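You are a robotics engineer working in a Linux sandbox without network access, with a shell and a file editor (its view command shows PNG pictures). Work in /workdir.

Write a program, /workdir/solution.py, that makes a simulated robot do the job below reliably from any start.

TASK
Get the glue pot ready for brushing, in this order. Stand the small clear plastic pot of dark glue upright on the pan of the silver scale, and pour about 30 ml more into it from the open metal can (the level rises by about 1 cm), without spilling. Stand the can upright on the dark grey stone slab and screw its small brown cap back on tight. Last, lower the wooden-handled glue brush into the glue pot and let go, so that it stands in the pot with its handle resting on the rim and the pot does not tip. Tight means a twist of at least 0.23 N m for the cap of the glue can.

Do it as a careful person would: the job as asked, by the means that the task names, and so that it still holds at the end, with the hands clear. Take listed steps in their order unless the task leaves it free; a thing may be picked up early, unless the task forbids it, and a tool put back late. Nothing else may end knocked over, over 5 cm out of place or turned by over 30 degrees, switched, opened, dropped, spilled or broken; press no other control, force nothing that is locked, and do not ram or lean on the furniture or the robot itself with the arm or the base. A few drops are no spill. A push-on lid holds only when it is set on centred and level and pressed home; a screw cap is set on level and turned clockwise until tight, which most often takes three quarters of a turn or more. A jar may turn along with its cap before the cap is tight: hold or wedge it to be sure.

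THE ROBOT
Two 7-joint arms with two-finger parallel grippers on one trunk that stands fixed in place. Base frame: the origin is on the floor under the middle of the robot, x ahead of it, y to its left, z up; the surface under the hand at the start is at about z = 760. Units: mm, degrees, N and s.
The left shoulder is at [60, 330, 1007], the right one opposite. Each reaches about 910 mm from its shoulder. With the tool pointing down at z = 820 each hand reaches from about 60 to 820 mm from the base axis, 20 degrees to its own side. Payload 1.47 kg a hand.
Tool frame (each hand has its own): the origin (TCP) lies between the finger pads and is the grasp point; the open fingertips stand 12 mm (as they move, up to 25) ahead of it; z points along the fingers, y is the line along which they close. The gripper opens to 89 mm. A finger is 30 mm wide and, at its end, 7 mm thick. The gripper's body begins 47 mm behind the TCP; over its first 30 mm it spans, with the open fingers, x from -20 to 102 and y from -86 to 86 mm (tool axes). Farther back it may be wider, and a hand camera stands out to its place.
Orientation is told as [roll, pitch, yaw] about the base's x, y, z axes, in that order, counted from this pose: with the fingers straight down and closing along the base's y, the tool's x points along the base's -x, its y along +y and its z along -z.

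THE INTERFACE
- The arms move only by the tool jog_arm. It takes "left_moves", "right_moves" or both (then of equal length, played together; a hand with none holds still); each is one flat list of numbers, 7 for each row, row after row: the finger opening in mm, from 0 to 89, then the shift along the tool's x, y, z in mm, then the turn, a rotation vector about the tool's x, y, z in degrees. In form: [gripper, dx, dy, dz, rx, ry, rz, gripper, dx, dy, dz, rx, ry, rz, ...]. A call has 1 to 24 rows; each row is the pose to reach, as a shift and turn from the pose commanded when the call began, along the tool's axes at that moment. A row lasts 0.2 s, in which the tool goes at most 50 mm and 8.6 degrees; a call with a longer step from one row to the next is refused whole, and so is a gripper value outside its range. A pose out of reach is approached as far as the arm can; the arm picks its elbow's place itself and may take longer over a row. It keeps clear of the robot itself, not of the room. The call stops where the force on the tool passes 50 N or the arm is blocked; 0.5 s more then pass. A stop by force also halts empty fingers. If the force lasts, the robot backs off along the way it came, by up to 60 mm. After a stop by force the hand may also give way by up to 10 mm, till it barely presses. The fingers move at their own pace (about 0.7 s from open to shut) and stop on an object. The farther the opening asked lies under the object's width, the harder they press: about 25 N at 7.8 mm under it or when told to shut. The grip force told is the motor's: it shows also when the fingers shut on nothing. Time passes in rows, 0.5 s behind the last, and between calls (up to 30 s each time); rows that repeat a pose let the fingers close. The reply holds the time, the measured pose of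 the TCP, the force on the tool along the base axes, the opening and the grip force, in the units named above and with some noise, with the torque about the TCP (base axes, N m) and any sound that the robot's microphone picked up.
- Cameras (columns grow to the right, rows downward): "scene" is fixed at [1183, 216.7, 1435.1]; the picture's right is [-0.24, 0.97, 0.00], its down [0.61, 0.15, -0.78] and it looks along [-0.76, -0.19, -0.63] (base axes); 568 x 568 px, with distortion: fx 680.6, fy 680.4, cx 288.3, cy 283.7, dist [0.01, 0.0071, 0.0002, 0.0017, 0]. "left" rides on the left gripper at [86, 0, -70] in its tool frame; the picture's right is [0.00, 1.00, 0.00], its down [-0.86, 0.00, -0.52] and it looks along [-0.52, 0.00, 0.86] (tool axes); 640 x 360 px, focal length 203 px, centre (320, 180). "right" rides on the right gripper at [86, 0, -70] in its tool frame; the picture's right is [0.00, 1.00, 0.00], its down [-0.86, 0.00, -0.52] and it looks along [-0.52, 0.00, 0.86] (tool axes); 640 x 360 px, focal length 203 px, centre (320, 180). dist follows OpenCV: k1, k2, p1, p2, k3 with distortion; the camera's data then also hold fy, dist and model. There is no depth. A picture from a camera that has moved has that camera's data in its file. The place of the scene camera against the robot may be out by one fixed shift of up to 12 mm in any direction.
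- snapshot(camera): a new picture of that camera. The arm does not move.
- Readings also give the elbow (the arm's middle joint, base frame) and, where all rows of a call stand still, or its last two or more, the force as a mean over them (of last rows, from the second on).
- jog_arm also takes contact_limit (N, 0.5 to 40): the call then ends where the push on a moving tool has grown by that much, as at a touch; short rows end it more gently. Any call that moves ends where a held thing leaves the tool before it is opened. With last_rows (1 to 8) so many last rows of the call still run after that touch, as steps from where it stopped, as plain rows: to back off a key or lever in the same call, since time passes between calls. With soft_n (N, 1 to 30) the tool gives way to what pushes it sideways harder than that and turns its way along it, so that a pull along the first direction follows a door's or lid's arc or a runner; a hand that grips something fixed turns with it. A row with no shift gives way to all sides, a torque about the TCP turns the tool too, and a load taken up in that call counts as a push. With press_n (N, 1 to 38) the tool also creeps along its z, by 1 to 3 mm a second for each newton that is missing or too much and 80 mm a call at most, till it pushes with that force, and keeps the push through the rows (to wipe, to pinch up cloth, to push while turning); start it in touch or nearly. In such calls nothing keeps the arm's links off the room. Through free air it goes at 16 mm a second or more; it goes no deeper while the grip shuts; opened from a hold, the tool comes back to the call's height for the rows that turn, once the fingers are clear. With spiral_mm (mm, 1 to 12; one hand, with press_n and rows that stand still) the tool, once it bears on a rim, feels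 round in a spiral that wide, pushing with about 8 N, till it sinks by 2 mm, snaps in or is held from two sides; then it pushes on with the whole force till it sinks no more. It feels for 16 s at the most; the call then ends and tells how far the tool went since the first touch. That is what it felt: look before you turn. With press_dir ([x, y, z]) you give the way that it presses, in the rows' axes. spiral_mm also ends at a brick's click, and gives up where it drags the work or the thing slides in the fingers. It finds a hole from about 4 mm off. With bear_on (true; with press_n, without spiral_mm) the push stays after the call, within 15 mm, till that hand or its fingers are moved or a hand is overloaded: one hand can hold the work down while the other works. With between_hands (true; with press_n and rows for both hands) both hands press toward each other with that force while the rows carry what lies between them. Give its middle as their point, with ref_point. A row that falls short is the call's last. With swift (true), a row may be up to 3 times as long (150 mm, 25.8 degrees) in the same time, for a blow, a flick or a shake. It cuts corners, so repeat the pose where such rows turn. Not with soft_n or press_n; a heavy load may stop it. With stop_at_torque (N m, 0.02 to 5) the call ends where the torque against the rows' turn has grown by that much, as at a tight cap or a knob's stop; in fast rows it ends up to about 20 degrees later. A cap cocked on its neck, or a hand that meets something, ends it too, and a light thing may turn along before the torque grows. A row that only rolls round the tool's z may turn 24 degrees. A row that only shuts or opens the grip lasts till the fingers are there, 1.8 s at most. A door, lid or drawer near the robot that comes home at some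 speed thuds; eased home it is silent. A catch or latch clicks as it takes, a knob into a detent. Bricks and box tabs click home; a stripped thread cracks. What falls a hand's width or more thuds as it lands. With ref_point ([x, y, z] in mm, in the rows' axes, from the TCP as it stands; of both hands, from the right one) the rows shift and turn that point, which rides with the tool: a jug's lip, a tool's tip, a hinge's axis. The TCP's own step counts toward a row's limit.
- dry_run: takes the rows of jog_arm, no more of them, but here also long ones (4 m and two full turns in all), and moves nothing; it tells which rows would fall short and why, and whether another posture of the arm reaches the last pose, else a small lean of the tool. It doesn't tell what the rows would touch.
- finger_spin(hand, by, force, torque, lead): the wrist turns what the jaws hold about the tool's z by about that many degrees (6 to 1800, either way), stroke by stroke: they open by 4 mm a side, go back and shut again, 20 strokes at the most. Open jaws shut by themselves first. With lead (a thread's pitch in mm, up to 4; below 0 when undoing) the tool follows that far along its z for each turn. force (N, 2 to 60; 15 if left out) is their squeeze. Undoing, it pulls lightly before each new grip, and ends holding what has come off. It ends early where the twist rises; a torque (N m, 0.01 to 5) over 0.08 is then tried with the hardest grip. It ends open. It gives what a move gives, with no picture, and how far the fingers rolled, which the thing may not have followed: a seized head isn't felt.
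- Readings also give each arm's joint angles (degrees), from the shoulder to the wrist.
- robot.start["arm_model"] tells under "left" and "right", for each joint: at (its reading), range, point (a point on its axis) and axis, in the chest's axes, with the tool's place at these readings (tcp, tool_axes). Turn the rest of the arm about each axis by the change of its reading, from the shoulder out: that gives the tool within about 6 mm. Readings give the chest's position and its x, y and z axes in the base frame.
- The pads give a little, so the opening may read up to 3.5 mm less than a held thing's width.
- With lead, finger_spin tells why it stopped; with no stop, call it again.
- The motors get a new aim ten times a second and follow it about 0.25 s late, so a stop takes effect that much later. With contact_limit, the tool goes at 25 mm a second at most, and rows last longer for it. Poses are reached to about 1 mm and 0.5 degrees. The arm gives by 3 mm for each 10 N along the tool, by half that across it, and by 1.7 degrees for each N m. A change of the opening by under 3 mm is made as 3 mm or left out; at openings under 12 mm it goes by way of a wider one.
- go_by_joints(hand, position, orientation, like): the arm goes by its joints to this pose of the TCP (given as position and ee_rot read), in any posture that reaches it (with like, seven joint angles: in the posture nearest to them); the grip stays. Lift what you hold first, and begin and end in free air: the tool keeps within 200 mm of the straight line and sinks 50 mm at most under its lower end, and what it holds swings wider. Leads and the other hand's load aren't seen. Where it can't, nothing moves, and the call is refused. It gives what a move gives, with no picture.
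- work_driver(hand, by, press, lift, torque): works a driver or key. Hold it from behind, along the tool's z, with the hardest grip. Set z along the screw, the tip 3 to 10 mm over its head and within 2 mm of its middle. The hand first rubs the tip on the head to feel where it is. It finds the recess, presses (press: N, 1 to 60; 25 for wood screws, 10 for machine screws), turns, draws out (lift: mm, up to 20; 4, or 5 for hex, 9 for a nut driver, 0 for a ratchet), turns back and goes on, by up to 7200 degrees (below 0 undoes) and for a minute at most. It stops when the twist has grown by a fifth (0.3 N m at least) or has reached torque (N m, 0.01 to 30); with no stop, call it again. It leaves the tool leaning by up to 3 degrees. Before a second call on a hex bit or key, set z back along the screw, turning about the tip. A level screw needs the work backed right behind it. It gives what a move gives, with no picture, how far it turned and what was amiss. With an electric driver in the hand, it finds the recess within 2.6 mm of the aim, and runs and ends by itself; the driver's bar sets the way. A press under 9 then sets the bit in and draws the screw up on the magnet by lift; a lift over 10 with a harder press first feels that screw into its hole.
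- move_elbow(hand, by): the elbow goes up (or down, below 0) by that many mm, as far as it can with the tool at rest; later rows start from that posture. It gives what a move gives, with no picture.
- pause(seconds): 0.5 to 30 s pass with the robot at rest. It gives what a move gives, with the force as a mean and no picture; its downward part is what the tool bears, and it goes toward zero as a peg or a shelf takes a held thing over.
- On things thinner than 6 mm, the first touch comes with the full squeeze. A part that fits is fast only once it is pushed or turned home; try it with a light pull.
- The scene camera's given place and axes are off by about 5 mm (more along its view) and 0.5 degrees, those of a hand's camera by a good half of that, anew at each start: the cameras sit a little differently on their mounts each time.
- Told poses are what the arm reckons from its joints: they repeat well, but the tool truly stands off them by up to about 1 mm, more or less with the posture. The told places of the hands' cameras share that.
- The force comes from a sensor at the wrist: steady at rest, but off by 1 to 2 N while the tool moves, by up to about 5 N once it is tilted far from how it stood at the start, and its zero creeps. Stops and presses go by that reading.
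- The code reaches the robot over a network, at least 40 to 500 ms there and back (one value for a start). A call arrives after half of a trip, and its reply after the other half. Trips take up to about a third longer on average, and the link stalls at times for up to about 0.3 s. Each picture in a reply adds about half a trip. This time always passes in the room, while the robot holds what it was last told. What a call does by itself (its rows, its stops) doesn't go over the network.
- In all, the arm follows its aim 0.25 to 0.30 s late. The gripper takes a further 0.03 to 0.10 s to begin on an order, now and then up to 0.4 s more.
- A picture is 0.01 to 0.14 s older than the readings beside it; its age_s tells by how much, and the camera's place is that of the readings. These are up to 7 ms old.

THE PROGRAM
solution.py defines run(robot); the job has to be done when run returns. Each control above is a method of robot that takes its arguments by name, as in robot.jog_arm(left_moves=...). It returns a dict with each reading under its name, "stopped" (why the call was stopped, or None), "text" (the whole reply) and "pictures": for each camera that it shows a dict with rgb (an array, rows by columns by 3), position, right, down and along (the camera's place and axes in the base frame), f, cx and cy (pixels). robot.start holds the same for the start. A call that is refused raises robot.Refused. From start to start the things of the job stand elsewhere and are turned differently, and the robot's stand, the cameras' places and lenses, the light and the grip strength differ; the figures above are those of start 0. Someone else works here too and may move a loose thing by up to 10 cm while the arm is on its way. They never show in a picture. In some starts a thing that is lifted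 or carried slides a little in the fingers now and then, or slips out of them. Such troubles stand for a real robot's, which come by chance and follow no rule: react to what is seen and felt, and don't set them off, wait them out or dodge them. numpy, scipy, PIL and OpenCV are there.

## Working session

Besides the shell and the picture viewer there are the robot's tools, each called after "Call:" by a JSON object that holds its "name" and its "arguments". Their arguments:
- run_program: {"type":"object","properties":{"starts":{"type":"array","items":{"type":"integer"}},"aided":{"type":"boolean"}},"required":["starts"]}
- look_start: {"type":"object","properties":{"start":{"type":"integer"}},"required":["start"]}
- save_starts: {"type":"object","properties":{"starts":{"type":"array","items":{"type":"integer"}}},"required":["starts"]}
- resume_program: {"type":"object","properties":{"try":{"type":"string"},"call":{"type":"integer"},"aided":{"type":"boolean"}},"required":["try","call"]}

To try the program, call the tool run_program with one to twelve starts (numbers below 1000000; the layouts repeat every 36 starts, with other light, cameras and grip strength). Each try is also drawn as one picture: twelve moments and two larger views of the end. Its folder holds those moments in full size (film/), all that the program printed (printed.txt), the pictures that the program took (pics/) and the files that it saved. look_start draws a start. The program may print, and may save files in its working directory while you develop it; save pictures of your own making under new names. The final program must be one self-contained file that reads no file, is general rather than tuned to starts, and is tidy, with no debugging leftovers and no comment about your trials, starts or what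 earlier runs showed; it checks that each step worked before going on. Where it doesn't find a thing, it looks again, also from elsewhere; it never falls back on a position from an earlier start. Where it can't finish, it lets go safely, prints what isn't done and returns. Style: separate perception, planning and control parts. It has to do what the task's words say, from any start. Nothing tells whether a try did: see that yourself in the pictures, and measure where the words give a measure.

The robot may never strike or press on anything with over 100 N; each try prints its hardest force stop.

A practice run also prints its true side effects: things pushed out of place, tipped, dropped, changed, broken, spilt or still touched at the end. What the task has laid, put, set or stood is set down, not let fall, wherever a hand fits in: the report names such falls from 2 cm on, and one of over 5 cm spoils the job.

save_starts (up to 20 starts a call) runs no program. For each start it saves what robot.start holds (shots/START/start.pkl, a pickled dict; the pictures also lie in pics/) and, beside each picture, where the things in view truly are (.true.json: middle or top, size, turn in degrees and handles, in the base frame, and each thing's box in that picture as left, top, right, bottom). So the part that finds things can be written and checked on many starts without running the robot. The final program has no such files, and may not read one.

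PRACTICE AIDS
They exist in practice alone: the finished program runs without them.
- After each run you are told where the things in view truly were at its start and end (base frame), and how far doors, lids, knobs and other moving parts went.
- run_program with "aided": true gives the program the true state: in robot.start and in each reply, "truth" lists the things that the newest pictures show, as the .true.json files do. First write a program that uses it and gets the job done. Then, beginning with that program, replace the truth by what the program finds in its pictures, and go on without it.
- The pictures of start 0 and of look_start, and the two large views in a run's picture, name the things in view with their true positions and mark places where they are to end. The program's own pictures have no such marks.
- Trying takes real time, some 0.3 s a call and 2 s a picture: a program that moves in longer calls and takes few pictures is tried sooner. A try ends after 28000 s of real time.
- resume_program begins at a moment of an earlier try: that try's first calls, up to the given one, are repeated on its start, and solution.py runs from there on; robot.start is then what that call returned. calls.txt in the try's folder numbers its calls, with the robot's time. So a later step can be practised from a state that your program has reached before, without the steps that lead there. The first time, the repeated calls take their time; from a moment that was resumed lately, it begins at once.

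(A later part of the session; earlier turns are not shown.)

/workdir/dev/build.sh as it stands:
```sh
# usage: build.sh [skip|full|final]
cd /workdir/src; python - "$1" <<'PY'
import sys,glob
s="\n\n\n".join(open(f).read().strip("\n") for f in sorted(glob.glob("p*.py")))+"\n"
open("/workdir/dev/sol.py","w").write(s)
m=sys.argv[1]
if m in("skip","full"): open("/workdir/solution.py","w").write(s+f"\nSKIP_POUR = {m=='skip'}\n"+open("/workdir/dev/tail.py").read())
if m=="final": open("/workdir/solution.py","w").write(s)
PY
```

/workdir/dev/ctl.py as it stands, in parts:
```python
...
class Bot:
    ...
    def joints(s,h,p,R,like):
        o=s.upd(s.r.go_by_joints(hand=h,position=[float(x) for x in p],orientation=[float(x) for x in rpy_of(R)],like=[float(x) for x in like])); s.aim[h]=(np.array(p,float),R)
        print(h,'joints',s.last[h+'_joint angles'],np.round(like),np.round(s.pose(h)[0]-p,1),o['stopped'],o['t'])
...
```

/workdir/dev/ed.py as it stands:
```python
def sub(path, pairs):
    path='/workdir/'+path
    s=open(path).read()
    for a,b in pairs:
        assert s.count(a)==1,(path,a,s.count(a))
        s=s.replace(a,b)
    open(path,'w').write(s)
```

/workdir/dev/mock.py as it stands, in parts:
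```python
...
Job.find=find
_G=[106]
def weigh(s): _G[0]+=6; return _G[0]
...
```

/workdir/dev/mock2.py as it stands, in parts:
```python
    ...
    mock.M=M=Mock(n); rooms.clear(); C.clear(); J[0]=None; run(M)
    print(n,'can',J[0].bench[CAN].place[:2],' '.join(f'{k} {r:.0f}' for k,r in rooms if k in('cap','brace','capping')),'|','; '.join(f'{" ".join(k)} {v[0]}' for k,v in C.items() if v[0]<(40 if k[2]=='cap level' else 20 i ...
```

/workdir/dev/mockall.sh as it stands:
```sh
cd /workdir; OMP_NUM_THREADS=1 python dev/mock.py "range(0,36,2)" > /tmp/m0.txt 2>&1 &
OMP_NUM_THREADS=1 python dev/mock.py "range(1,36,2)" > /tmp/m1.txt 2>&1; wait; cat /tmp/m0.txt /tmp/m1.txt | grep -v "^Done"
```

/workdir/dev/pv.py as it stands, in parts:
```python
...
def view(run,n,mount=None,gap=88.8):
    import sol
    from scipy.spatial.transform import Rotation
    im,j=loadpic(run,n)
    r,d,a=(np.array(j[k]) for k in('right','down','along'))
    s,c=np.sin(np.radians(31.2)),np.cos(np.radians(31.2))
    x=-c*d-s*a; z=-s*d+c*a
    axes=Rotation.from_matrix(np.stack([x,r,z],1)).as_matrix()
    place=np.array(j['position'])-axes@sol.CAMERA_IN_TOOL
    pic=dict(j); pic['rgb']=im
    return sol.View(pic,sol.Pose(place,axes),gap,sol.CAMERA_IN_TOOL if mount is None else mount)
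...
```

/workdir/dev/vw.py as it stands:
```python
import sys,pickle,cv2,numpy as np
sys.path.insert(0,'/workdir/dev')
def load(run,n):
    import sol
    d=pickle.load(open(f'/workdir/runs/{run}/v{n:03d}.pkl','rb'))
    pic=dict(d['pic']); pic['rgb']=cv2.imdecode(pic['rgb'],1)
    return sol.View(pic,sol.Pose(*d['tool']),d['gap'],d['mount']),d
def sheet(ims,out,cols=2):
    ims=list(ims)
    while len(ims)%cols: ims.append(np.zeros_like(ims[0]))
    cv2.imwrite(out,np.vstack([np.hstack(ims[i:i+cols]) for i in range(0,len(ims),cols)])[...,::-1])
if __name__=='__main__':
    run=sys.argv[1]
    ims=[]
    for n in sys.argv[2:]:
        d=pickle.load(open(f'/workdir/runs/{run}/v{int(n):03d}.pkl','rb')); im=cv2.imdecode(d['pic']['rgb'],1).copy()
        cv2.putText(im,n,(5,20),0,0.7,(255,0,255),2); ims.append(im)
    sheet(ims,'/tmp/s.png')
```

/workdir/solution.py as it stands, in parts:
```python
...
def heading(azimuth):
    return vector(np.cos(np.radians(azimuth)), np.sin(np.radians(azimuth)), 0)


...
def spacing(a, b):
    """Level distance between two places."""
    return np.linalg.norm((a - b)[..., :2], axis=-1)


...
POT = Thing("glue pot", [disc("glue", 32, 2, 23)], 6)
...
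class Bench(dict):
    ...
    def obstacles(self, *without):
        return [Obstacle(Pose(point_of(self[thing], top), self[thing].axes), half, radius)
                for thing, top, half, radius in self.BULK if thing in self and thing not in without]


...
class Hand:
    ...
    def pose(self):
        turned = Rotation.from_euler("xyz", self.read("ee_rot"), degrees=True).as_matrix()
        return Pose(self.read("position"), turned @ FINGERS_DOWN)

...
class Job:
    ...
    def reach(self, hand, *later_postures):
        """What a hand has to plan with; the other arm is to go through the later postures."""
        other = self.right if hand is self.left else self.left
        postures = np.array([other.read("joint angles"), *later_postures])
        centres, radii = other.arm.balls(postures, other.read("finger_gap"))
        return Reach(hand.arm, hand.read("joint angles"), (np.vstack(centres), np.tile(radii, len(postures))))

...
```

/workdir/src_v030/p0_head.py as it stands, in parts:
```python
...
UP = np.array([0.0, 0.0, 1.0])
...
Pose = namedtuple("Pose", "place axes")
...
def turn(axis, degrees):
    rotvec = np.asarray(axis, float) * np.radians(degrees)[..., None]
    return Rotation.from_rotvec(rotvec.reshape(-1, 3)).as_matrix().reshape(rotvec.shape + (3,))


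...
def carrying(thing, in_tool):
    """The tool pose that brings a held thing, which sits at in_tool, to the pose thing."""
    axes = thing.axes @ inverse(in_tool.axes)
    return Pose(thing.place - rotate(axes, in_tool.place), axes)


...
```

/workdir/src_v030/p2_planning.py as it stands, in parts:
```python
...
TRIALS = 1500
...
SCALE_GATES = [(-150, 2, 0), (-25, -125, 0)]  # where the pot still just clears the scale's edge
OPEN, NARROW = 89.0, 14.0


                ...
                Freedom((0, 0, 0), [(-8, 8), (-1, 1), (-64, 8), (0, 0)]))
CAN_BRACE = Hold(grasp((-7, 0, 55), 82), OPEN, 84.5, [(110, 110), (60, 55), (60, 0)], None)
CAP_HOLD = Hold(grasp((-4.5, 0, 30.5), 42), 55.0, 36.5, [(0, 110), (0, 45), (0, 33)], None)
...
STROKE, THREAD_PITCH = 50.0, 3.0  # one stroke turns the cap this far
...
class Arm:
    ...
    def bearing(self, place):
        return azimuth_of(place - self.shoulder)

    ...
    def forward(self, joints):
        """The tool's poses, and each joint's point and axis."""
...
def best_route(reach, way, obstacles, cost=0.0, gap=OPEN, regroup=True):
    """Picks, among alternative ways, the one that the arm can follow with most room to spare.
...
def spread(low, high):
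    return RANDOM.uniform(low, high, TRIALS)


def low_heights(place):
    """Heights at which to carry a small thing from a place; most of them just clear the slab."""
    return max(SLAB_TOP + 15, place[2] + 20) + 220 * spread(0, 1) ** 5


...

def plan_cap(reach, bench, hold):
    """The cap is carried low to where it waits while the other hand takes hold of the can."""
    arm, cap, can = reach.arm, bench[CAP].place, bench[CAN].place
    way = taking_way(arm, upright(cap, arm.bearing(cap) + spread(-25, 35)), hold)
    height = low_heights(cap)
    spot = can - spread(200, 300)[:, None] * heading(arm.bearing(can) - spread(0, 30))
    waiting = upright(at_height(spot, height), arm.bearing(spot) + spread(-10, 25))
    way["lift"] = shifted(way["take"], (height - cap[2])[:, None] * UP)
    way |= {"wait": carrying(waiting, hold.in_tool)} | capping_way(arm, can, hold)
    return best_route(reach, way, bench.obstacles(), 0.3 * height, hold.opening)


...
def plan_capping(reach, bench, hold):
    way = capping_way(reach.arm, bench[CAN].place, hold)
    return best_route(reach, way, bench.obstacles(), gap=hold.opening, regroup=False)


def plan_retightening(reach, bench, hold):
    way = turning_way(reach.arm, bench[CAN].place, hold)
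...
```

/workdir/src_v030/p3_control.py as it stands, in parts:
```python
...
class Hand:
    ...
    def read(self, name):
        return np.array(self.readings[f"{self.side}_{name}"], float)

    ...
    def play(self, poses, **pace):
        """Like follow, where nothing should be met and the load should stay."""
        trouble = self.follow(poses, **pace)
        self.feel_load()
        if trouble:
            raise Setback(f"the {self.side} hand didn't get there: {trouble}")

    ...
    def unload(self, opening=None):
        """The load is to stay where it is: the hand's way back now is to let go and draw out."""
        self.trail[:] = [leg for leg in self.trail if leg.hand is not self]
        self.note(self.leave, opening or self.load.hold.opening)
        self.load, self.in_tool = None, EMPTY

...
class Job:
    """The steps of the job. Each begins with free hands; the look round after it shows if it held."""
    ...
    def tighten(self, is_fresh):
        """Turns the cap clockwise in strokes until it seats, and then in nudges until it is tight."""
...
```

```bash
cat /tmp/m0.txt /tmp/m1.txt | grep -v "^Done"
```

```text
Setback: the fingers have lost the cap.
Setback: the cap turns without getting tight.
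Setback: the cap turns without getting tight.
Setback: the cap turns without getting tight.
Setback: the cap turns without getting tight.
Setback: the cap turns without getting tight.
Setback: the cap turns without getting tight.
Setback: the cap turns without getting tight.
Setback: the cap turns without getting tight.
Setback: the cap turns without getting tight.
Setback: the cap turns without getting tight.
Setback: the cap turns without getting tight.
Setback: the cap turns without getting tight.
Setback: the cap turns without getting tight.
Setback: the cap turns without getting tight.
Setback: the cap turns without getting tight.
Setback: the cap turns without getting tight.
Setback: the cap turns without getting tight.
Setback: the cap turns without getting tight.
Setback: the cap turns without getting tight.
Setback: the cap turns without getting tight.
Setback: the cap turns without getting tight.
Setback: the cap turns without getting tight.
Setback: the cap turns without getting tight.
Setback: the cap turns without getting tight.
Setback: the cap turns without getting tight.
Setback: the cap turns without getting tight.
Setback: the cap turns without getting tight.
Not done: screw the cap on tight; stand the brush in the pot
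0 can [711.  21.] cap 18 brace 24 capping 5 brace 24 brace 25 brace 23 brace 22 brace 26 brace 24 brace 25 brace 25 brace 24 brace 25 brace 23 brace 26 brace 26 brace 24 brace 24 brace 26 brace 24 brace 25 brace 25 brace 26 brace 25 brace 22 brace 25 brace 22 brace 24 brace 25 brace 25 | 
Setback: the fingers have lost the cap.
Setback: the cap turns without getting tight.
Setback: the cap turns without getting tight.
Setback: the cap turns without getting tight.
Setback: the cap turns without getting tight.
Setback: the cap turns without getting tight.
Setback: the cap turns without getting tight.
Setback: the cap turns without getting tight.
Setback: the cap turns without getting tight.
Setback: the cap turns without getting tight.
Setback: the cap turns without getting tight.
Setback: the cap turns without getting tight.
Setback: the cap turns without getting tight.
Setback: the cap turns without getting tight.
Setback: the cap turns without getting tight.
Setback: the cap turns without getting tight.
Setback: the cap turns without getting tight.
Setback: the cap turns without getting tight.
Setback: the cap turns without getting tight.
Setback: the cap turns without getting tight.
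Setback: the cap turns without getting tight.
Setback: the cap turns without getting tight.
Setback: the cap turns without getting tight.
Setback: the cap turns without getting tight.
Setback: the cap turns without getting tight.
Setback: the cap turns without getting tight.
Setback: the cap turns without getting tight.
Setback: the cap turns without getting tight.
Not done: screw the cap on tight; stand the brush in the pot
2 can [714. -55.] cap 21 brace 20 capping 16 brace 25 brace 25 brace 25 brace 25 brace 25 brace 24 brace 25 brace 24 brace 24 brace 25 brace 24 brace 25 brace 25 brace 25 brace 25 brace 25 brace 24 brace 25 brace 25 brace 24 brace 25 brace 25 brace 24 brace 25 brace 24 brace 25 brace 24 | cap_can r hand slab 5
Setback: the fingers have lost the cap.
Setback: the cap turns without getting tight.
Setback: the cap turns without getting tight.
Setback: the cap turns without getting tight.
Setback: the cap turns without getting tight.
Setback: the cap turns without getting tight.
Setback: the cap turns without getting tight.
Setback: the cap turns without getting tight.
Setback: the cap turns without getting tight.
Setback: the cap turns without getting tight.
Setback: the cap turns without getting tight.
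Setback: the cap turns without getting tight.
Setback: the cap turns without getting tight.
Setback: the cap turns without getting tight.
Setback: the cap turns without getting tight.
Setback: the cap turns without getting tight.
Setback: the cap turns without getting tight.
Setback: the cap turns without getting tight.
Setback: the cap turns without getting tight.
Setback: the cap turns without getting tight.
Setback: the cap turns without getting tight.
Setback: the cap turns without getting tight.
Setback: the cap turns without getting tight.
Setback: the cap turns without getting tight.
Setback: the cap turns without getting tight.
Setback: the cap turns without getting tight.
Setback: the cap turns without getting tight.
Setback: the cap turns without getting tight.
Not done: screw the cap on tight; stand the brush in the pot
4 can [740. -13.] cap 21 brace 22 capping 16 brace 27 brace 25 brace 26 brace 25 brace 21 brace 26 brace 24 brace 26 brace 24 brace 25 brace 26 brace 26 brace 25 brace 22 brace 21 brace 25 brace 22 brace 27 brace 26 brace 26 brace 26 brace 26 brace 25 brace 22 brace 25 brace 25 brace 26 | 
Setback: the fingers have lost the cap.
Setback: the cap turns without getting tight.
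Setback: the cap turns without getting tight.
Setback: the cap turns without getting tight.
Setback: the cap turns without getting tight.
Setback: the cap turns without getting tight.
Setback: the cap turns without getting tight.
Setback: the cap turns without getting tight.
Setback: the cap turns without getting tight.
Setback: the cap turns without getting tight.
Setback: the cap turns without getting tight.
Setback: the cap turns without getting tight.
Setback: the cap turns without getting tight.
Setback: the cap turns without getting tight.
Setback: the cap turns without getting tight.
Setback: the cap turns without getting tight.
Setback: the cap turns without getting tight.
Setback: the cap turns without getting tight.
Setback: the cap turns without getting tight.
Setback: the cap turns without getting tight.
Setback: the cap turns without getting tight.
Setback: the cap turns without getting tight.
Setback: the cap turns without getting tight.
Setback: the cap turns without getting tight.
Setback: the cap turns without getting tight.
Setback: the cap turns without getting tight.
Setback: the cap turns without getting tight.
Setback: the cap turns without getting tight.
Not done: screw the cap on tight; stand the brush in the pot
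6 can [711. -23.] cap 17 brace 17 capping 5 brace 19 brace 19 brace 19 brace 19 brace 19 brace 19 brace 19 brace 20 brace 20 brace 19 brace 19 brace 20 brace 19 brace 19 brace 19 brace 20 brace 19 brace 19 brace 19 brace 19 brace 20 brace 19 brace 19 brace 19 brace 19 brace 19 brace 19 | cap_can r hand slab 5
Setback: the fingers have lost the cap.
Setback: the cap turns without getting tight.
Setback: the cap turns without getting tight.
Setback: the cap turns without getting tight.
Setback: the cap turns without getting tight.
Setback: the cap turns without getting tight.
Setback: the cap turns without getting tight.
Setback: the cap turns without getting tight.
Setback: the cap turns without getting tight.
Setback: the cap turns without getting tight.
Setback: the cap turns without getting tight.
Setback: the cap turns without getting tight.
Setback: the cap turns without getting tight.
Setback: the cap turns without getting tight.
Setback: the cap turns without getting tight.
Setback: the cap turns without getting tight.
Setback: the cap turns without getting tight.
Setback: the cap turns without getting tight.
Setback: the cap turns without getting tight.
Setback: the cap turns without getting tight.
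Setback: the cap turns without getting tight.
Setback: the cap turns without getting tight.
Setback: the cap turns without getting tight.
Setback: the cap turns without getting tight.
Setback: the cap turns without getting tight.
Setback: the cap turns without getting tight.
Setback: the cap turns without getting tight.
Setback: the cap turns without getting tight.
Not done: screw the cap on tight; stand the brush in the pot
8 can [741. -12.] cap 20 brace 42 capping 23 brace 43 brace 41 brace 44 brace 43 brace 43 brace 42 brace 42 brace 41 brace 42 brace 43 brace 42 brace 43 brace 41 brace 42 brace 42 brace 43 brace 43 brace 43 brace 43 brace 43 brace 43 brace 42 brace 43 brace 42 brace 43 brace 42 brace 42 | cap_can l cap level glue pot 35
Setback: the fingers have lost the cap.
Setback: the cap turns without getting tight.
Setback: the cap turns without getting tight.
Setback: the cap turns without getting tight.
Setback: the cap turns without getting tight.
Setback: the cap turns without getting tight.
Setback: the cap turns without getting tight.
Setback: the cap turns without getting tight.
Setback: the cap turns without getting tight.
Setback: the cap turns without getting tight.
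Setback: the cap turns without getting tight.
Setback: the cap turns without getting tight.
Setback: the cap turns without getting tight.
Setback: the cap turns without getting tight.
Setback: the cap turns without getting tight.
Setback: the cap turns without getting tight.
Setback: the cap turns without getting tight.
Setback: the cap turns without getting tight.
Setback: the cap turns without getting tight.
Setback: the cap turns without getting tight.
Setback: the cap turns without getting tight.
Setback: the cap turns without getting tight.
Setback: the cap turns without getting tight.
Setback: the cap turns without getting tight.
Setback: the cap turns without getting tight.
Setback: the cap turns without getting tight.
Setback: the cap turns without getting tight.
Setback: the cap turns without getting tight.
Not done: screw the cap on tight; stand the brush in the pot
10 can [798.  13.] cap 18 brace 29 capping 18 brace 41 brace 32 brace 43 brace 42 brace 41 brace 42 brace 43 brace 42 brace 42 brace 42 brace 40 brace 42 brace 42 brace 42 brace 42 brace 41 brace 41 brace 41 brace 42 brace 42 brace 42 brace 38 brace 43 brace 42 brace 43 brace 42 brace 43 | 
Setback: the fingers have lost the cap.
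Setback: the cap turns without getting tight.
Setback: the cap turns without getting tight.
Setback: the cap turns without getting tight.
Setback: the cap turns without getting tight.
Setback: the cap turns without getting tight.
Setback: the cap turns without getting tight.
Setback: the cap turns without getting tight.
Setback: the cap turns without getting tight.
Setback: the cap turns without getting tight.
Setback: the cap turns without getting tight.
Setback: the cap turns without getting tight.
Setback: the cap turns without getting tight.
Setback: the cap turns without getting tight.
Setback: the cap turns without getting tight.
Setback: the cap turns without getting tight.
Setback: the cap turns without getting tight.
Setback: the cap turns without getting tight.
Setback: the cap turns without getting tight.
Setback: the cap turns without getting tight.
Setback: the cap turns without getting tight.
Setback: the cap turns without getting tight.
Setback: the cap turns without getting tight.
Setback: the cap turns without getting tight.
Setback: the cap turns without getting tight.
Setback: the cap turns without getting tight.
Setback: the cap turns without getting tight.
Setback: the cap turns without getting tight.
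Not done: screw the cap on tight; stand the brush in the pot
1 can [739. -34.] cap 18 brace 40 capping 20 brace 44 brace 43 brace 42 brace 43 brace 43 brace 44 brace 44 brace 44 brace 44 brace 43 brace 42 brace 43 brace 44 brace 43 brace 43 brace 44 brace 42 brace 43 brace 44 brace 41 brace 42 brace 44 brace 42 brace 42 brace 44 brace 43 brace 43 | 
Setback: the fingers have lost the cap.
Setback: the cap turns without getting tight.
Setback: the cap turns without getting tight.
Setback: the cap turns without getting tight.
Setback: the cap turns without getting tight.
Setback: the cap turns without getting tight.
Setback: the cap turns without getting tight.
Setback: the cap turns without getting tight.
Setback: the cap turns without getting tight.
Setback: the cap turns without getting tight.
Setback: the cap turns without getting tight.
Setback: the cap turns without getting tight.
Setback: the cap turns without getting tight.
Setback: the cap turns without getting tight.
Setback: the cap turns without getting tight.
Setback: the cap turns without getting tight.
Setback: the cap turns without getting tight.
Setback: the cap turns without getting tight.
Setback: the cap turns without getting tight.
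Setback: the cap turns without getting tight.
Setback: the cap turns without getting tight.
Setback: the cap turns without getting tight.
Setback: the cap turns without getting tight.
Setback: the cap turns without getting tight.
Setback: the cap turns without getting tight.
Setback: the cap turns without getting tight.
Setback: the cap turns without getting tight.
Setback: the cap turns without getting tight.
Not done: screw the cap on tight; stand the brush in the pot
3 can [733. -29.] cap 20 brace 37 capping 16 brace 36 brace 39 brace 36 brace 41 brace 42 brace 38 brace 40 brace 38 brace 35 brace 42 brace 42 brace 42 brace 42 brace 33 brace 42 brace 42 brace 33 brace 40 brace 32 brace 37 brace 36 brace 41 brace 42 brace 42 brace 35 brace 42 brace 42 | 
Setback: the fingers have lost the cap.
Setback: the cap turns without getting tight.
Setback: the cap turns without getting tight.
Setback: the cap turns without getting tight.
Setback: the cap turns without getting tight.
Setback: the cap turns without getting tight.
Setback: the cap turns without getting tight.
Setback: the cap turns without getting tight.
Setback: the cap turns without getting tight.
Setback: the cap turns without getting tight.
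Setback: the cap turns without getting tight.
Setback: the cap turns without getting tight.
Setback: the cap turns without getting tight.
Setback: the cap turns without getting tight.
Setback: the cap turns without getting tight.
Setback: the cap turns without getting tight.
Setback: the cap turns without getting tight.
Setback: the cap turns without getting tight.
Setback: the cap turns without getting tight.
Setback: the cap turns without getting tight.
Setback: the cap turns without getting tight.
Setback: the cap turns without getting tight.
Setback: the cap turns without getting tight.
Setback: the cap turns without getting tight.
Setback: the cap turns without getting tight.
Setback: the cap turns without getting tight.
Setback: the cap turns without getting tight.
Setback: the cap turns without getting tight.
Not done: screw the cap on tight; stand the brush in the pot
5 can [710. -22.] cap 21 brace 24 capping 7 brace 25 brace 26 brace 26 brace 26 brace 26 brace 26 brace 26 brace 25 brace 26 brace 26 brace 26 brace 26 brace 26 brace 26 brace 25 brace 26 brace 26 brace 26 brace 26 brace 25 brace 26 brace 26 brace 26 brace 26 brace 26 brace 26 brace 26 | 
Setback: the fingers have lost the cap.
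Setback: the cap turns without getting tight.
Setback: the cap turns without getting tight.
Setback: the cap turns without getting tight.
Setback: the cap turns without getting tight.
Setback: the cap turns without getting tight.
Setback: the cap turns without getting tight.
Setback: the cap turns without getting tight.
Setback: the cap turns without getting tight.
Setback: the cap turns without getting tight.
Setback: the cap turns without getting tight.
Setback: the cap turns without getting tight.
Setback: the cap turns without getting tight.
Setback: the cap turns without getting tight.
Setback: the cap turns without getting tight.
Setback: the cap turns without getting tight.
Setback: the cap turns without getting tight.
Setback: the cap turns without getting tight.
Setback: the cap turns without getting tight.
Setback: the cap turns without getting tight.
Setback: the cap turns without getting tight.
Setback: the cap turns without getting tight.
Setback: the cap turns without getting tight.
Setback: the cap turns without getting tight.
Setback: the cap turns without getting tight.
Setback: the cap turns without getting tight.
Setback: the cap turns without getting tight.
Setback: the cap turns without getting tight.
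Not done: screw the cap on tight; stand the brush in the pot
7 can [736. -18.] cap 18 brace 24 capping 6 brace 26 brace 26 brace 25 brace 25 brace 26 brace 26 brace 26 brace 25 brace 25 brace 24 brace 26 brace 26 brace 26 brace 26 brace 25 brace 25 brace 26 brace 25 brace 22 brace 25 brace 26 brace 26 brace 23 brace 25 brace 25 brace 25 brace 25 | 
Setback: the fingers have lost the cap.
Setback: the cap turns without getting tight.
Setback: the cap turns without getting tight.
Setback: the cap turns without getting tight.
Setback: the cap turns without getting tight.
Setback: the cap turns without getting tight.
Setback: the cap turns without getting tight.
Setback: the cap turns without getting tight.
Setback: the cap turns without getting tight.
Setback: the cap turns without getting tight.
Setback: the cap turns without getting tight.
Setback: the cap turns without getting tight.
Setback: the cap turns without getting tight.
Setback: the cap turns without getting tight.
Setback: the cap turns without getting tight.
Setback: the cap turns without getting tight.
Setback: the cap turns without getting tight.
Setback: the cap turns without getting tight.
Setback: the cap turns without getting tight.
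Setback: the cap turns without getting tight.
Setback: the cap turns without getting tight.
Setback: the cap turns without getting tight.
Setback: the cap turns without getting tight.
Setback: the cap turns without getting tight.
Setback: the cap turns without getting tight.
Setback: the cap turns without getting tight.
Setback: the cap turns without getting tight.
Setback: the cap turns without getting tight.
Not done: screw the cap on tight; stand the brush in the pot
9 can [702. -82.] cap 18 brace 19 capping 5 brace 33 brace 45 brace 47 brace 46 brace 45 brace 46 brace 46 brace 45 brace 44 brace 45 brace 44 brace 45 brace 47 brace 44 brace 44 brace 43 brace 46 brace 42 brace 45 brace 45 brace 46 brace 42 brace 45 brace 47 brace 46 brace 44 brace 45 | cap_can r hand slab 5
Setback: the fingers have lost the cap.
Setback: the cap turns without getting tight.
Setback: the cap turns without getting tight.
Setback: the cap turns without getting tight.
Setback: the cap turns without getting tight.
Setback: the cap turns without getting tight.
Setback: the cap turns without getting tight.
Setback: the cap turns without getting tight.
Setback: the cap turns without getting tight.
Setback: the cap turns without getting tight.
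Setback: the cap turns without getting tight.
Setback: the cap turns without getting tight.
Setback: the cap turns without getting tight.
Setback: the cap turns without getting tight.
Setback: the cap turns without getting tight.
Setback: the cap turns without getting tight.
Setback: the cap turns without getting tight.
Setback: the cap turns without getting tight.
Setback: the cap turns without getting tight.
Setback: the cap turns without getting tight.
Setback: the cap turns without getting tight.
Setback: the cap turns without getting tight.
Setback: the cap turns without getting tight.
Setback: the cap turns without getting tight.
Setback: the cap turns without getting tight.
Setback: the cap turns without getting tight.
Setback: the cap turns without getting tight.
Setback: the cap turns without getting tight.
Not done: screw the cap on tight; stand the brush in the pot
11 can [761.  30.] cap 17 brace 35 capping 17 brace 42 brace 42 brace 40 brace 42 brace 42 brace 41 brace 41 brace 42 brace 42 brace 42 brace 42 brace 34 brace 40 brace 42 brace 42 brace 38 brace 42 brace 42 brace 42 brace 42 brace 42 brace 42 brace 42 brace 42 brace 41 brace 42 brace 42 | 
```

```bash
cd /workdir; kill -- -$(cat /tmp/bash_jobs.1000/35286a7ecada/pid); python - <<'EOF'
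s=open('dev/mock.py').read()
s=s.replace("_G=[106]","""def tighten(s,is_fresh):
    h=s.left; cap=h.load_pose; p=carrying(Pose(cap.place,turn(UP,-STROKE)@cap.axes),h.in_tool); h.play([p]); h.unload(); s.cap_tight=True
Job.tighten=tighten; sol.MOST_ROUNDS=8
_G=[106]""")
open('dev/mock.py','w').write(s)
EOF
cat > dev/m2.sh <<'EOF'
cd /workdir; (OMP_NUM_THREADS=1 python dev/mock2.py "$1[0::2]" $2 > /tmp/m0.txt 2>&1 & OMP_NUM_THREADS=1 python dev/mock2.py "$1[1::2]" $2 > /tmp/m1.txt 2>&1; wait); cat /tmp/m0.txt /tmp/m1.txt | grep -v "^Done" | cut -c1-250 | head -${3:-50}
EOF
time sh dev/m2.sh "range(36)" 1
```

```text
0 can [711.  21.] cap 18 brace 24 capping 5 | stand_brush r hand glue pot 17
2 can [714. -55.] cap 21 brace 20 capping 16 | cap_can r hand slab 5; stand_brush r hand glue pot 18
4 can [740. -13.] cap 21 brace 22 capping 16 | stand_brush r hand glue pot 17
6 can [711. -23.] cap 17 brace 17 capping 5 | cap_can r hand slab 5; stand_brush r hand glue pot 17
8 can [741. -12.] cap 20 brace 42 capping 23 | cap_can l cap level glue pot 35; stand_brush r hand glue pot 17
10 can [798.  13.] cap 18 brace 29 capping 18 | stand_brush r hand glue pot 17
12 can [803.  61.] cap 18 brace 35 capping 13 | stand_pot l hand can 18; cap_can l hand glue pot 8; cap_can l cap level glue pot 30; stand_brush r hand glue pot 17
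14 can [780.  24.] cap 19 brace 42 capping 19 | stand_brush r hand glue pot 17
16 can [682. -77.] cap 21 brace 25 capping 16 | stand_brush r hand glue pot 17
18 can [651.  39.] cap 16 brace 24 capping 4 | stand_brush r hand glue pot 18
20 can [707. -68.] cap 17 brace 34 capping 9 | cap_can l cap level glue pot 30; stand_brush r hand glue pot 17
22 can [699. -14.] cap 19 brace 20 capping 15 | cap_can l cap level glue pot 17; cap_can r hand slab 5; stand_brush r hand glue pot 18
24 can [777.  72.] cap 17 brace 42 capping 17 | cap_can l hand glue pot 4; cap_can l cap glue pot -6; cap_can l cap level glue pot -6; stand_brush r hand glue pot 17
26 can [754.  19.] cap 19 brace 39 capping 20 | cap_can l cap level glue pot 37; stand_brush r hand glue pot 18
28 can [737. -31.] cap 20 brace 39 capping 21 | cap_can l cap level glue pot 36; stand_brush r hand glue pot 17
30 can [712. -19.] cap 19 brace 23 capping 7 | cap_can l hand glue pot 16; cap_can l cap level glue pot 27; stand_brush r hand glue pot 17
32 can [778.  15.] cap 18 brace 34 capping 18 | cap_can l cap level glue pot 4; stand_brush r hand glue pot 18
34 can [740. -12.] cap 21 brace 27 capping 23 | stand_brush r hand glue pot 18
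1 can [739. -34.] cap 18 brace 40 capping 20 | stand_brush r hand glue pot 17
3 can [733. -29.] cap 20 brace 37 capping 16 | stand_brush r hand glue pot 18
5 can [710. -22.] cap 21 brace 24 capping 7 | stand_brush r hand glue pot 17
7 can [736. -18.] cap 18 brace 24 capping 6 | stand_brush r hand glue pot 17
9 can [702. -82.] cap 18 brace 19 capping 5 | cap_can r hand slab 5; stand_brush r hand glue pot 18
11 can [761.  30.] cap 17 brace 35 capping 17 | stand_brush r hand glue pot 17
  CLOSE cap_can check left -12 [ 390. -288.  999.] [  6.  68.  93.  90. -87.  64.  15.]
13 can [811.  29.] cap 19 brace 25 capping 8 | cap_can l hand glue pot 6; cap_can l cap glue pot 4; cap_can l cap level glue pot -1; stand_brush r hand glue pot 17
15 can [689. -95.] cap 19 brace 34 capping 10 | stand_brush r hand glue pot 17; stand_brush r hand can 18
17 can [686. -77.] cap 19 brace 24 capping 12 | stand_brush r hand glue pot 17
19 can [854.  38.] cap 14 brace 35 capping 12 | cap_can l cap level glue pot 11; stand_brush r hand glue pot 17
21 can [749.   5.] cap 19 brace 36 capping 21 | cap_can l cap level glue pot 37; stand_brush r hand glue pot 17
23 can [720. -91.] cap 18 brace 24 capping 12 | stand_brush r hand glue pot 17
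25 can [740. -10.] cap 17 brace 19 capping 5 | cap_can r hand slab 5; stand_brush r hand glue pot 17
27 can [718. -91.] cap 18 brace 25 capping 15 | stand_brush r hand glue pot 18; stand_brush r hand can 17
29 can [731. -30.] cap 21 brace 25 capping 21 | stand_brush r hand glue pot 17
31 can [716. -55.] cap 17 brace 22 capping 8 | stand_brush r hand glue pot 18
33 can [692. -96.] cap 20 brace 25 capping 14 | stand_brush r hand glue pot 17
35 can [677.  34.] cap 18 brace 26 capping 12 | stand_brush r hand glue pot 18
real	8m17.443s
user	15m14.048s
sys	0m17.438s
```

```bash
cd /workdir; python - <<'EOF'
import sys; sys.path.insert(0,'dev')
from ed import sub
sub('src/p2_planning.py',[
("[(110, 110), (60, 55), (60, 0)], None)","[(110, 120), (60, 78), (60, 0)], None)"),
("OPEN, NARROW = 89.0, 14.0\n","POT_BERTH = 100.0  # how far from the open pot's middle the cap should stay\nOPEN, NARROW = 89.0, 14.0\n"),
('''def plan_cap(reach, bench, hold):''','''def crowding(pot, *poses):
    """By how much a way through these poses cuts into the berth round the pot."""
    places = np.array([np.broadcast_to(pose.place, (TRIALS, 3)) for pose in poses])
    path = np.linspace(places[:-1], places[1:], 20)
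    return np.maximum(POT_BERTH - spacing(path, pot.place).min((0, 1)), 0)


def plan_cap(reach, bench, hold):'''),
('''    height = low_heights(cap)
    spot = can - spread(200, 300)[:, None] * heading(arm.bearing(can) - spread(0, 30))
''','''    height, toward_other_arm = low_heights(cap), spread(-30, 18)
    spot = can - spread(200, 300)[:, None] * heading(arm.bearing(can) + toward_other_arm)
'''),
('''    return best_route(reach, way, bench.obstacles(), 0.3 * height, hold.opening)
''','''    crowded = crowding(bench[POT], *(way[name] for name in ("lift", "wait", "rise", "hover")))
    cost = 0.3 * height + 0.4 * np.maximum(toward_other_arm, 0) + crowded
    return best_route(reach, way, bench.obstacles(), cost, hold.opening)
'''),
('''    return best_route(reach, way, bench.obstacles(), gap=hold.opening, regroup=False)


def plan_retightening''','''    crowded = crowding(bench[POT], reach.arm.forward(reach.joints[None])[0], way["rise"], way["hover"])
    return best_route(reach, way, bench.obstacles(), crowded, hold.opening, regroup=False)


def plan_retightening'''),
])
s=open('dev/mock2.py').read()
s=s.replace("(40 if k[2]=='cap level' else 20 if","(40 if k[2]=='cap level' else 16 if k[0]=='stand_brush' and k[3]=='glue pot' else 25 if")
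open('dev/mock2.py','w').write(s)
EOF
sh dev/build.sh none; cmp solution.py dev/final_030.py && echo "solution.py untouched"; time sh dev/m2.sh "range(36)" 2
```

```text
solution.py untouched
0 can [711.  21.] cap 20 brace 24 capping 6 | top_up r hand glue pot 20; top_up r can glue pot 20
2 can [714. -55.] cap 17 brace 21 capping 12 | top_up r hand glue pot 20; top_up r can glue pot 20
4 can [740. -13.] cap 19 brace 23 capping 13 | top_up r hand glue pot 20; top_up r can glue pot 20
6 can [711. -23.] cap 19 brace 19 capping 7 | top_up r hand glue pot 20; top_up r can glue pot 20; cap_can r hand slab 5
8 can [741. -12.] cap 19 brace 24 capping 9 | top_up r hand glue pot 20; top_up r can glue pot 20
10 can [798.  13.] cap 18 brace 26 capping 19 | top_up r hand glue pot 20; top_up r can glue pot 20
12 can [803.  61.] cap 18 brace 24 capping 14 | stand_pot l hand can 22; top_up r hand glue pot 20; top_up r can glue pot 20; cap_can l hand glue pot 24
14 can [780.  24.] cap 17 brace 33 capping 11 | top_up r hand glue pot 20; top_up r can glue pot 20
16 can [682. -77.] cap 21 brace 26 capping 12 | top_up r hand glue pot 20; top_up r can glue pot 20; stand_brush r hand can 21
18 can [651.  39.] cap 17 brace 24 capping 7 | stand_pot l hand can 18; top_up r hand glue pot 20; top_up r can glue pot 20; stand_brush r hand can 20
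20 can [707. -68.] cap 19 brace 32 capping 16 | stand_pot l hand can 19; top_up r hand glue pot 20; top_up r can glue pot 20
22 can [699. -14.] cap 19 brace 21 capping 9 | top_up r hand glue pot 20; top_up r can glue pot 20
24 can [777.  72.] cap 17 brace 26 capping 16 | top_up r hand glue pot 20; top_up r can glue pot 20
26 can [754.  19.] cap 20 brace 31 capping 19 | stand_pot l hand can 20; top_up r hand glue pot 20; top_up r can glue pot 20
28 can [737. -31.] cap 17 brace 40 capping 18 | top_up r hand glue pot 20; top_up r can glue pot 20
30 can [712. -19.] cap 16 brace 20 capping 3 | top_up r hand glue pot 20; top_up r can glue pot 20; cap_can r hand slab 5
32 can [778.  15.] cap 20 brace 19 capping 8 | stand_pot l hand can 21; top_up r hand glue pot 20; top_up r can glue pot 20; cap_can r hand slab 5
34 can [740. -12.] cap 21 brace 36 capping 12 | top_up r hand glue pot 20; top_up r can glue pot 20
1 can [739. -34.] cap 18 brace 22 capping 21 | top_up r hand glue pot 20; top_up r can glue pot 20
3 can [733. -29.] cap 20 brace 31 capping 23 | top_up r hand glue pot 20; top_up r can glue pot 20
5 can [710. -22.] cap 21 brace 25 capping 9 | top_up r hand glue pot 20; top_up r can glue pot 20
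7 can [736. -18.] cap 18 brace 25 capping 5 | stand_pot l hand can 24; top_up r hand glue pot 20; top_up r can glue pot 20; stand_brush r hand can 21
9 can [702. -82.] cap 17 brace 20 capping 18 | top_up r hand glue pot 20; top_up r can glue pot 20; stand_brush r hand can 18
11 can [761.  30.] cap 19 brace 26 capping 17 | top_up r hand glue pot 20; top_up r can glue pot 20; stand_brush r hand can 21
13 can [811.  29.] cap 18 brace 25 capping 2 | top_up r hand glue pot 20; top_up r can glue pot 20
15 can [689. -95.] cap 20 brace 19 capping 7 | top_up r hand glue pot 20; top_up r can glue pot 20; cap_can r hand slab 5; stand_brush r hand can 19
17 can [686. -77.] cap 18 brace 24 capping 7 | top_up r hand glue pot 20; top_up r can glue pot 20
19 can [854.  38.] cap 15 brace 25 capping 5 | top_up r hand glue pot 20; top_up r can glue pot 20
21 can [749.   5.] cap 23 brace 24 capping 9 | top_up r hand glue pot 20; top_up r can glue pot 20
23 can [720. -91.] cap 18 brace 35 capping 21 | stand_pot l hand can 19; top_up r hand glue pot 20; top_up r can glue pot 20
25 can [740. -10.] cap 21 brace 19 capping 6 | top_up r hand glue pot 20; top_up r can glue pot 20; cap_can r hand slab 5
27 can [718. -91.] cap 21 brace 25 capping 15 | stand_pot l hand can 20; top_up r hand glue pot 20; top_up r can glue pot 20
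29 can [731. -30.] cap 19 brace 26 capping 20 | top_up r hand glue pot 20; top_up r can glue pot 20
31 can [716. -55.] cap 20 brace 23 capping 11 | top_up r hand glue pot 20; top_up r can glue pot 20
33 can [692. -96.] cap 17 brace 35 capping 7 | top_up r hand glue pot 20; top_up r can glue pot 20
35 can [677.  34.] cap 20 brace 18 capping 8 | top_up r hand glue pot 20; top_up r can glue pot 20; cap_can r hand slab 4
real	8m54.497s
user	15m45.400s
sys	0m18.120s
```

```bash
cd /workdir; sh dev/build.sh final; awk 'length>113' solution.py | wc -l; python -m pyflakes solution.py 2>&1 | head; diff dev/final_030.py solution.py; cp solution.py dev/final_033.py; rm -rf src_v033; cp -r src src_v033
cat > dev/ends.py <<'EOF'
import sys,glob,cv2,numpy as np
sys.path.insert(0,'/workdir/dev')
from vw import sheet
ims=[]
for d in sorted(glob.glob(f'/workdir/runs/{sys.argv[1]}_*')):
    im=cv2.imread(sorted(glob.glob(d+'/film/*.png'))[-1])[...,::-1]
    h=im.shape[0]; im=cv2.resize(im[int(.45*h):,int(.05*h):int(.9*h)],(425,275),interpolation=cv2.INTER_AREA).copy()
    cv2.putText(im,d.split('start')[-1],(5,20),0,0.7,(255,0,255),2); ims.append(im)
sheet(ims,'/tmp/s.png',3)
EOF
python dev/ends.py 032
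```

```text
0
python3.13: No module named pyflakes
543a544
> POT_BERTH = 100.0  # how far from the open pot's middle the cap should stay
559c560
< CAN_BRACE = Hold(grasp((-7, 0, 55), 82), OPEN, 84.5, [(110, 110), (60, 55), (60, 0)], None)
---
> CAN_BRACE = Hold(grasp((-7, 0, 55), 82), OPEN, 84.5, [(110, 120), (60, 78), (60, 0)], None)
868a870,876
> def crowding(pot, *poses):
>     """By how much a way through these poses cuts into the berth round the pot."""
>     places = np.array([np.broadcast_to(pose.place, (TRIALS, 3)) for pose in poses])
>     path = np.linspace(places[:-1], places[1:], 20)
>     return np.maximum(POT_BERTH - spacing(path, pot.place).min((0, 1)), 0)
> 
> 
873,874c881,882
<     height = low_heights(cap)
<     spot = can - spread(200, 300)[:, None] * heading(arm.bearing(can) - spread(0, 30))
---
>     height, toward_other_arm = low_heights(cap), spread(-30, 18)
>     spot = can - spread(200, 300)[:, None] * heading(arm.bearing(can) + toward_other_arm)
878c886,888
<     return best_route(reach, way, bench.obstacles(), 0.3 * height, hold.opening)
---
>     crowded = crowding(bench[POT], *(way[name] for name in ("lift", "wait", "rise", "hover")))
>     cost = 0.3 * height + 0.4 * np.maximum(toward_other_arm, 0) + crowded
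>     return best_route(reach, way, bench.obstacles(), cost, hold.opening)
906c916,917
<     return best_route(reach, way, bench.obstacles(), gap=hold.opening, regroup=False)
---
>     crowded = crowding(bench[POT], reach.arm.forward(reach.joints[None])[0], way["rise"], way["hover"])
>     return best_route(reach, way, bench.obstacles(), crowded, hold.opening, regroup=False)
```

View /tmp/s.png

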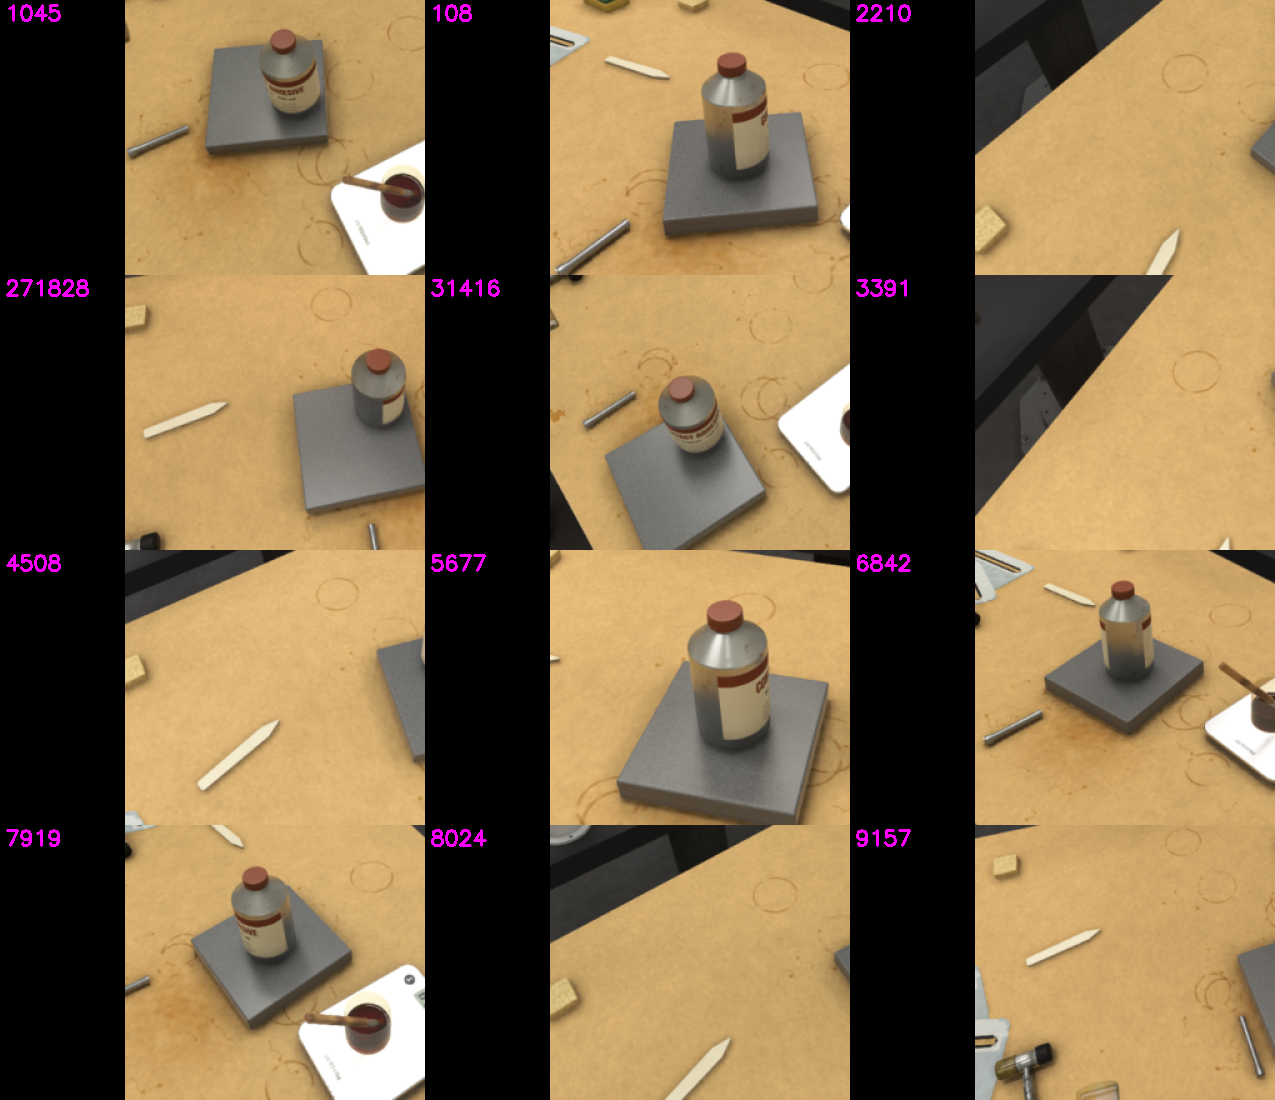

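```bash
cd /workdir; cat > dev/ends.py <<'EOF'
import sys,glob,json,cv2,numpy as np
sys.path.insert(0,'/workdir/dev')
from vw import sheet
ims=[]
for d in sorted(glob.glob(f'/workdir/runs/{sys.argv[1]}_*')):
    im=cv2.imread(sorted(glob.glob(d+'/film/*.png'))[-1])[...,::-1]
    cols=np.flatnonzero(im[im.shape[0]//2:].max((0,2))>12); im=im[:,cols[0]:cols[-1]+1]
    j=json.load(open(d+'/pics/000_scene.json')); k=im.shape[0]/cv2.imread(d+'/pics/000_scene.png').shape[0]
    P=np.array([[x,y,z] for x in(480,800) for y,z in((-110,960),(-110,790),(300,770),(300,900))],float)-j['position']
    uv=np.stack([P@j['right'],P@j['down']],1)/(P@j['along'])[:,None]*j['f']+[j['cx'],j['cy']]
    c=k*(uv.max(0)+uv.min(0))/2; s=k*max(np.ptp(uv,axis=0)/[425,300])*.92
    im=cv2.warpAffine(np.ascontiguousarray(im),np.array([[1/s,0,212-c[0]/s],[0,1/s,150-c[1]/s]]),(425,300),flags=cv2.INTER_AREA)
    cv2.putText(im,d.split('start')[-1],(5,20),0,0.7,(255,0,255),2); ims.append(im)
sheet(ims,'/tmp/s.png',3)
EOF
python dev/ends.py 032
```

```text
(no output)
```

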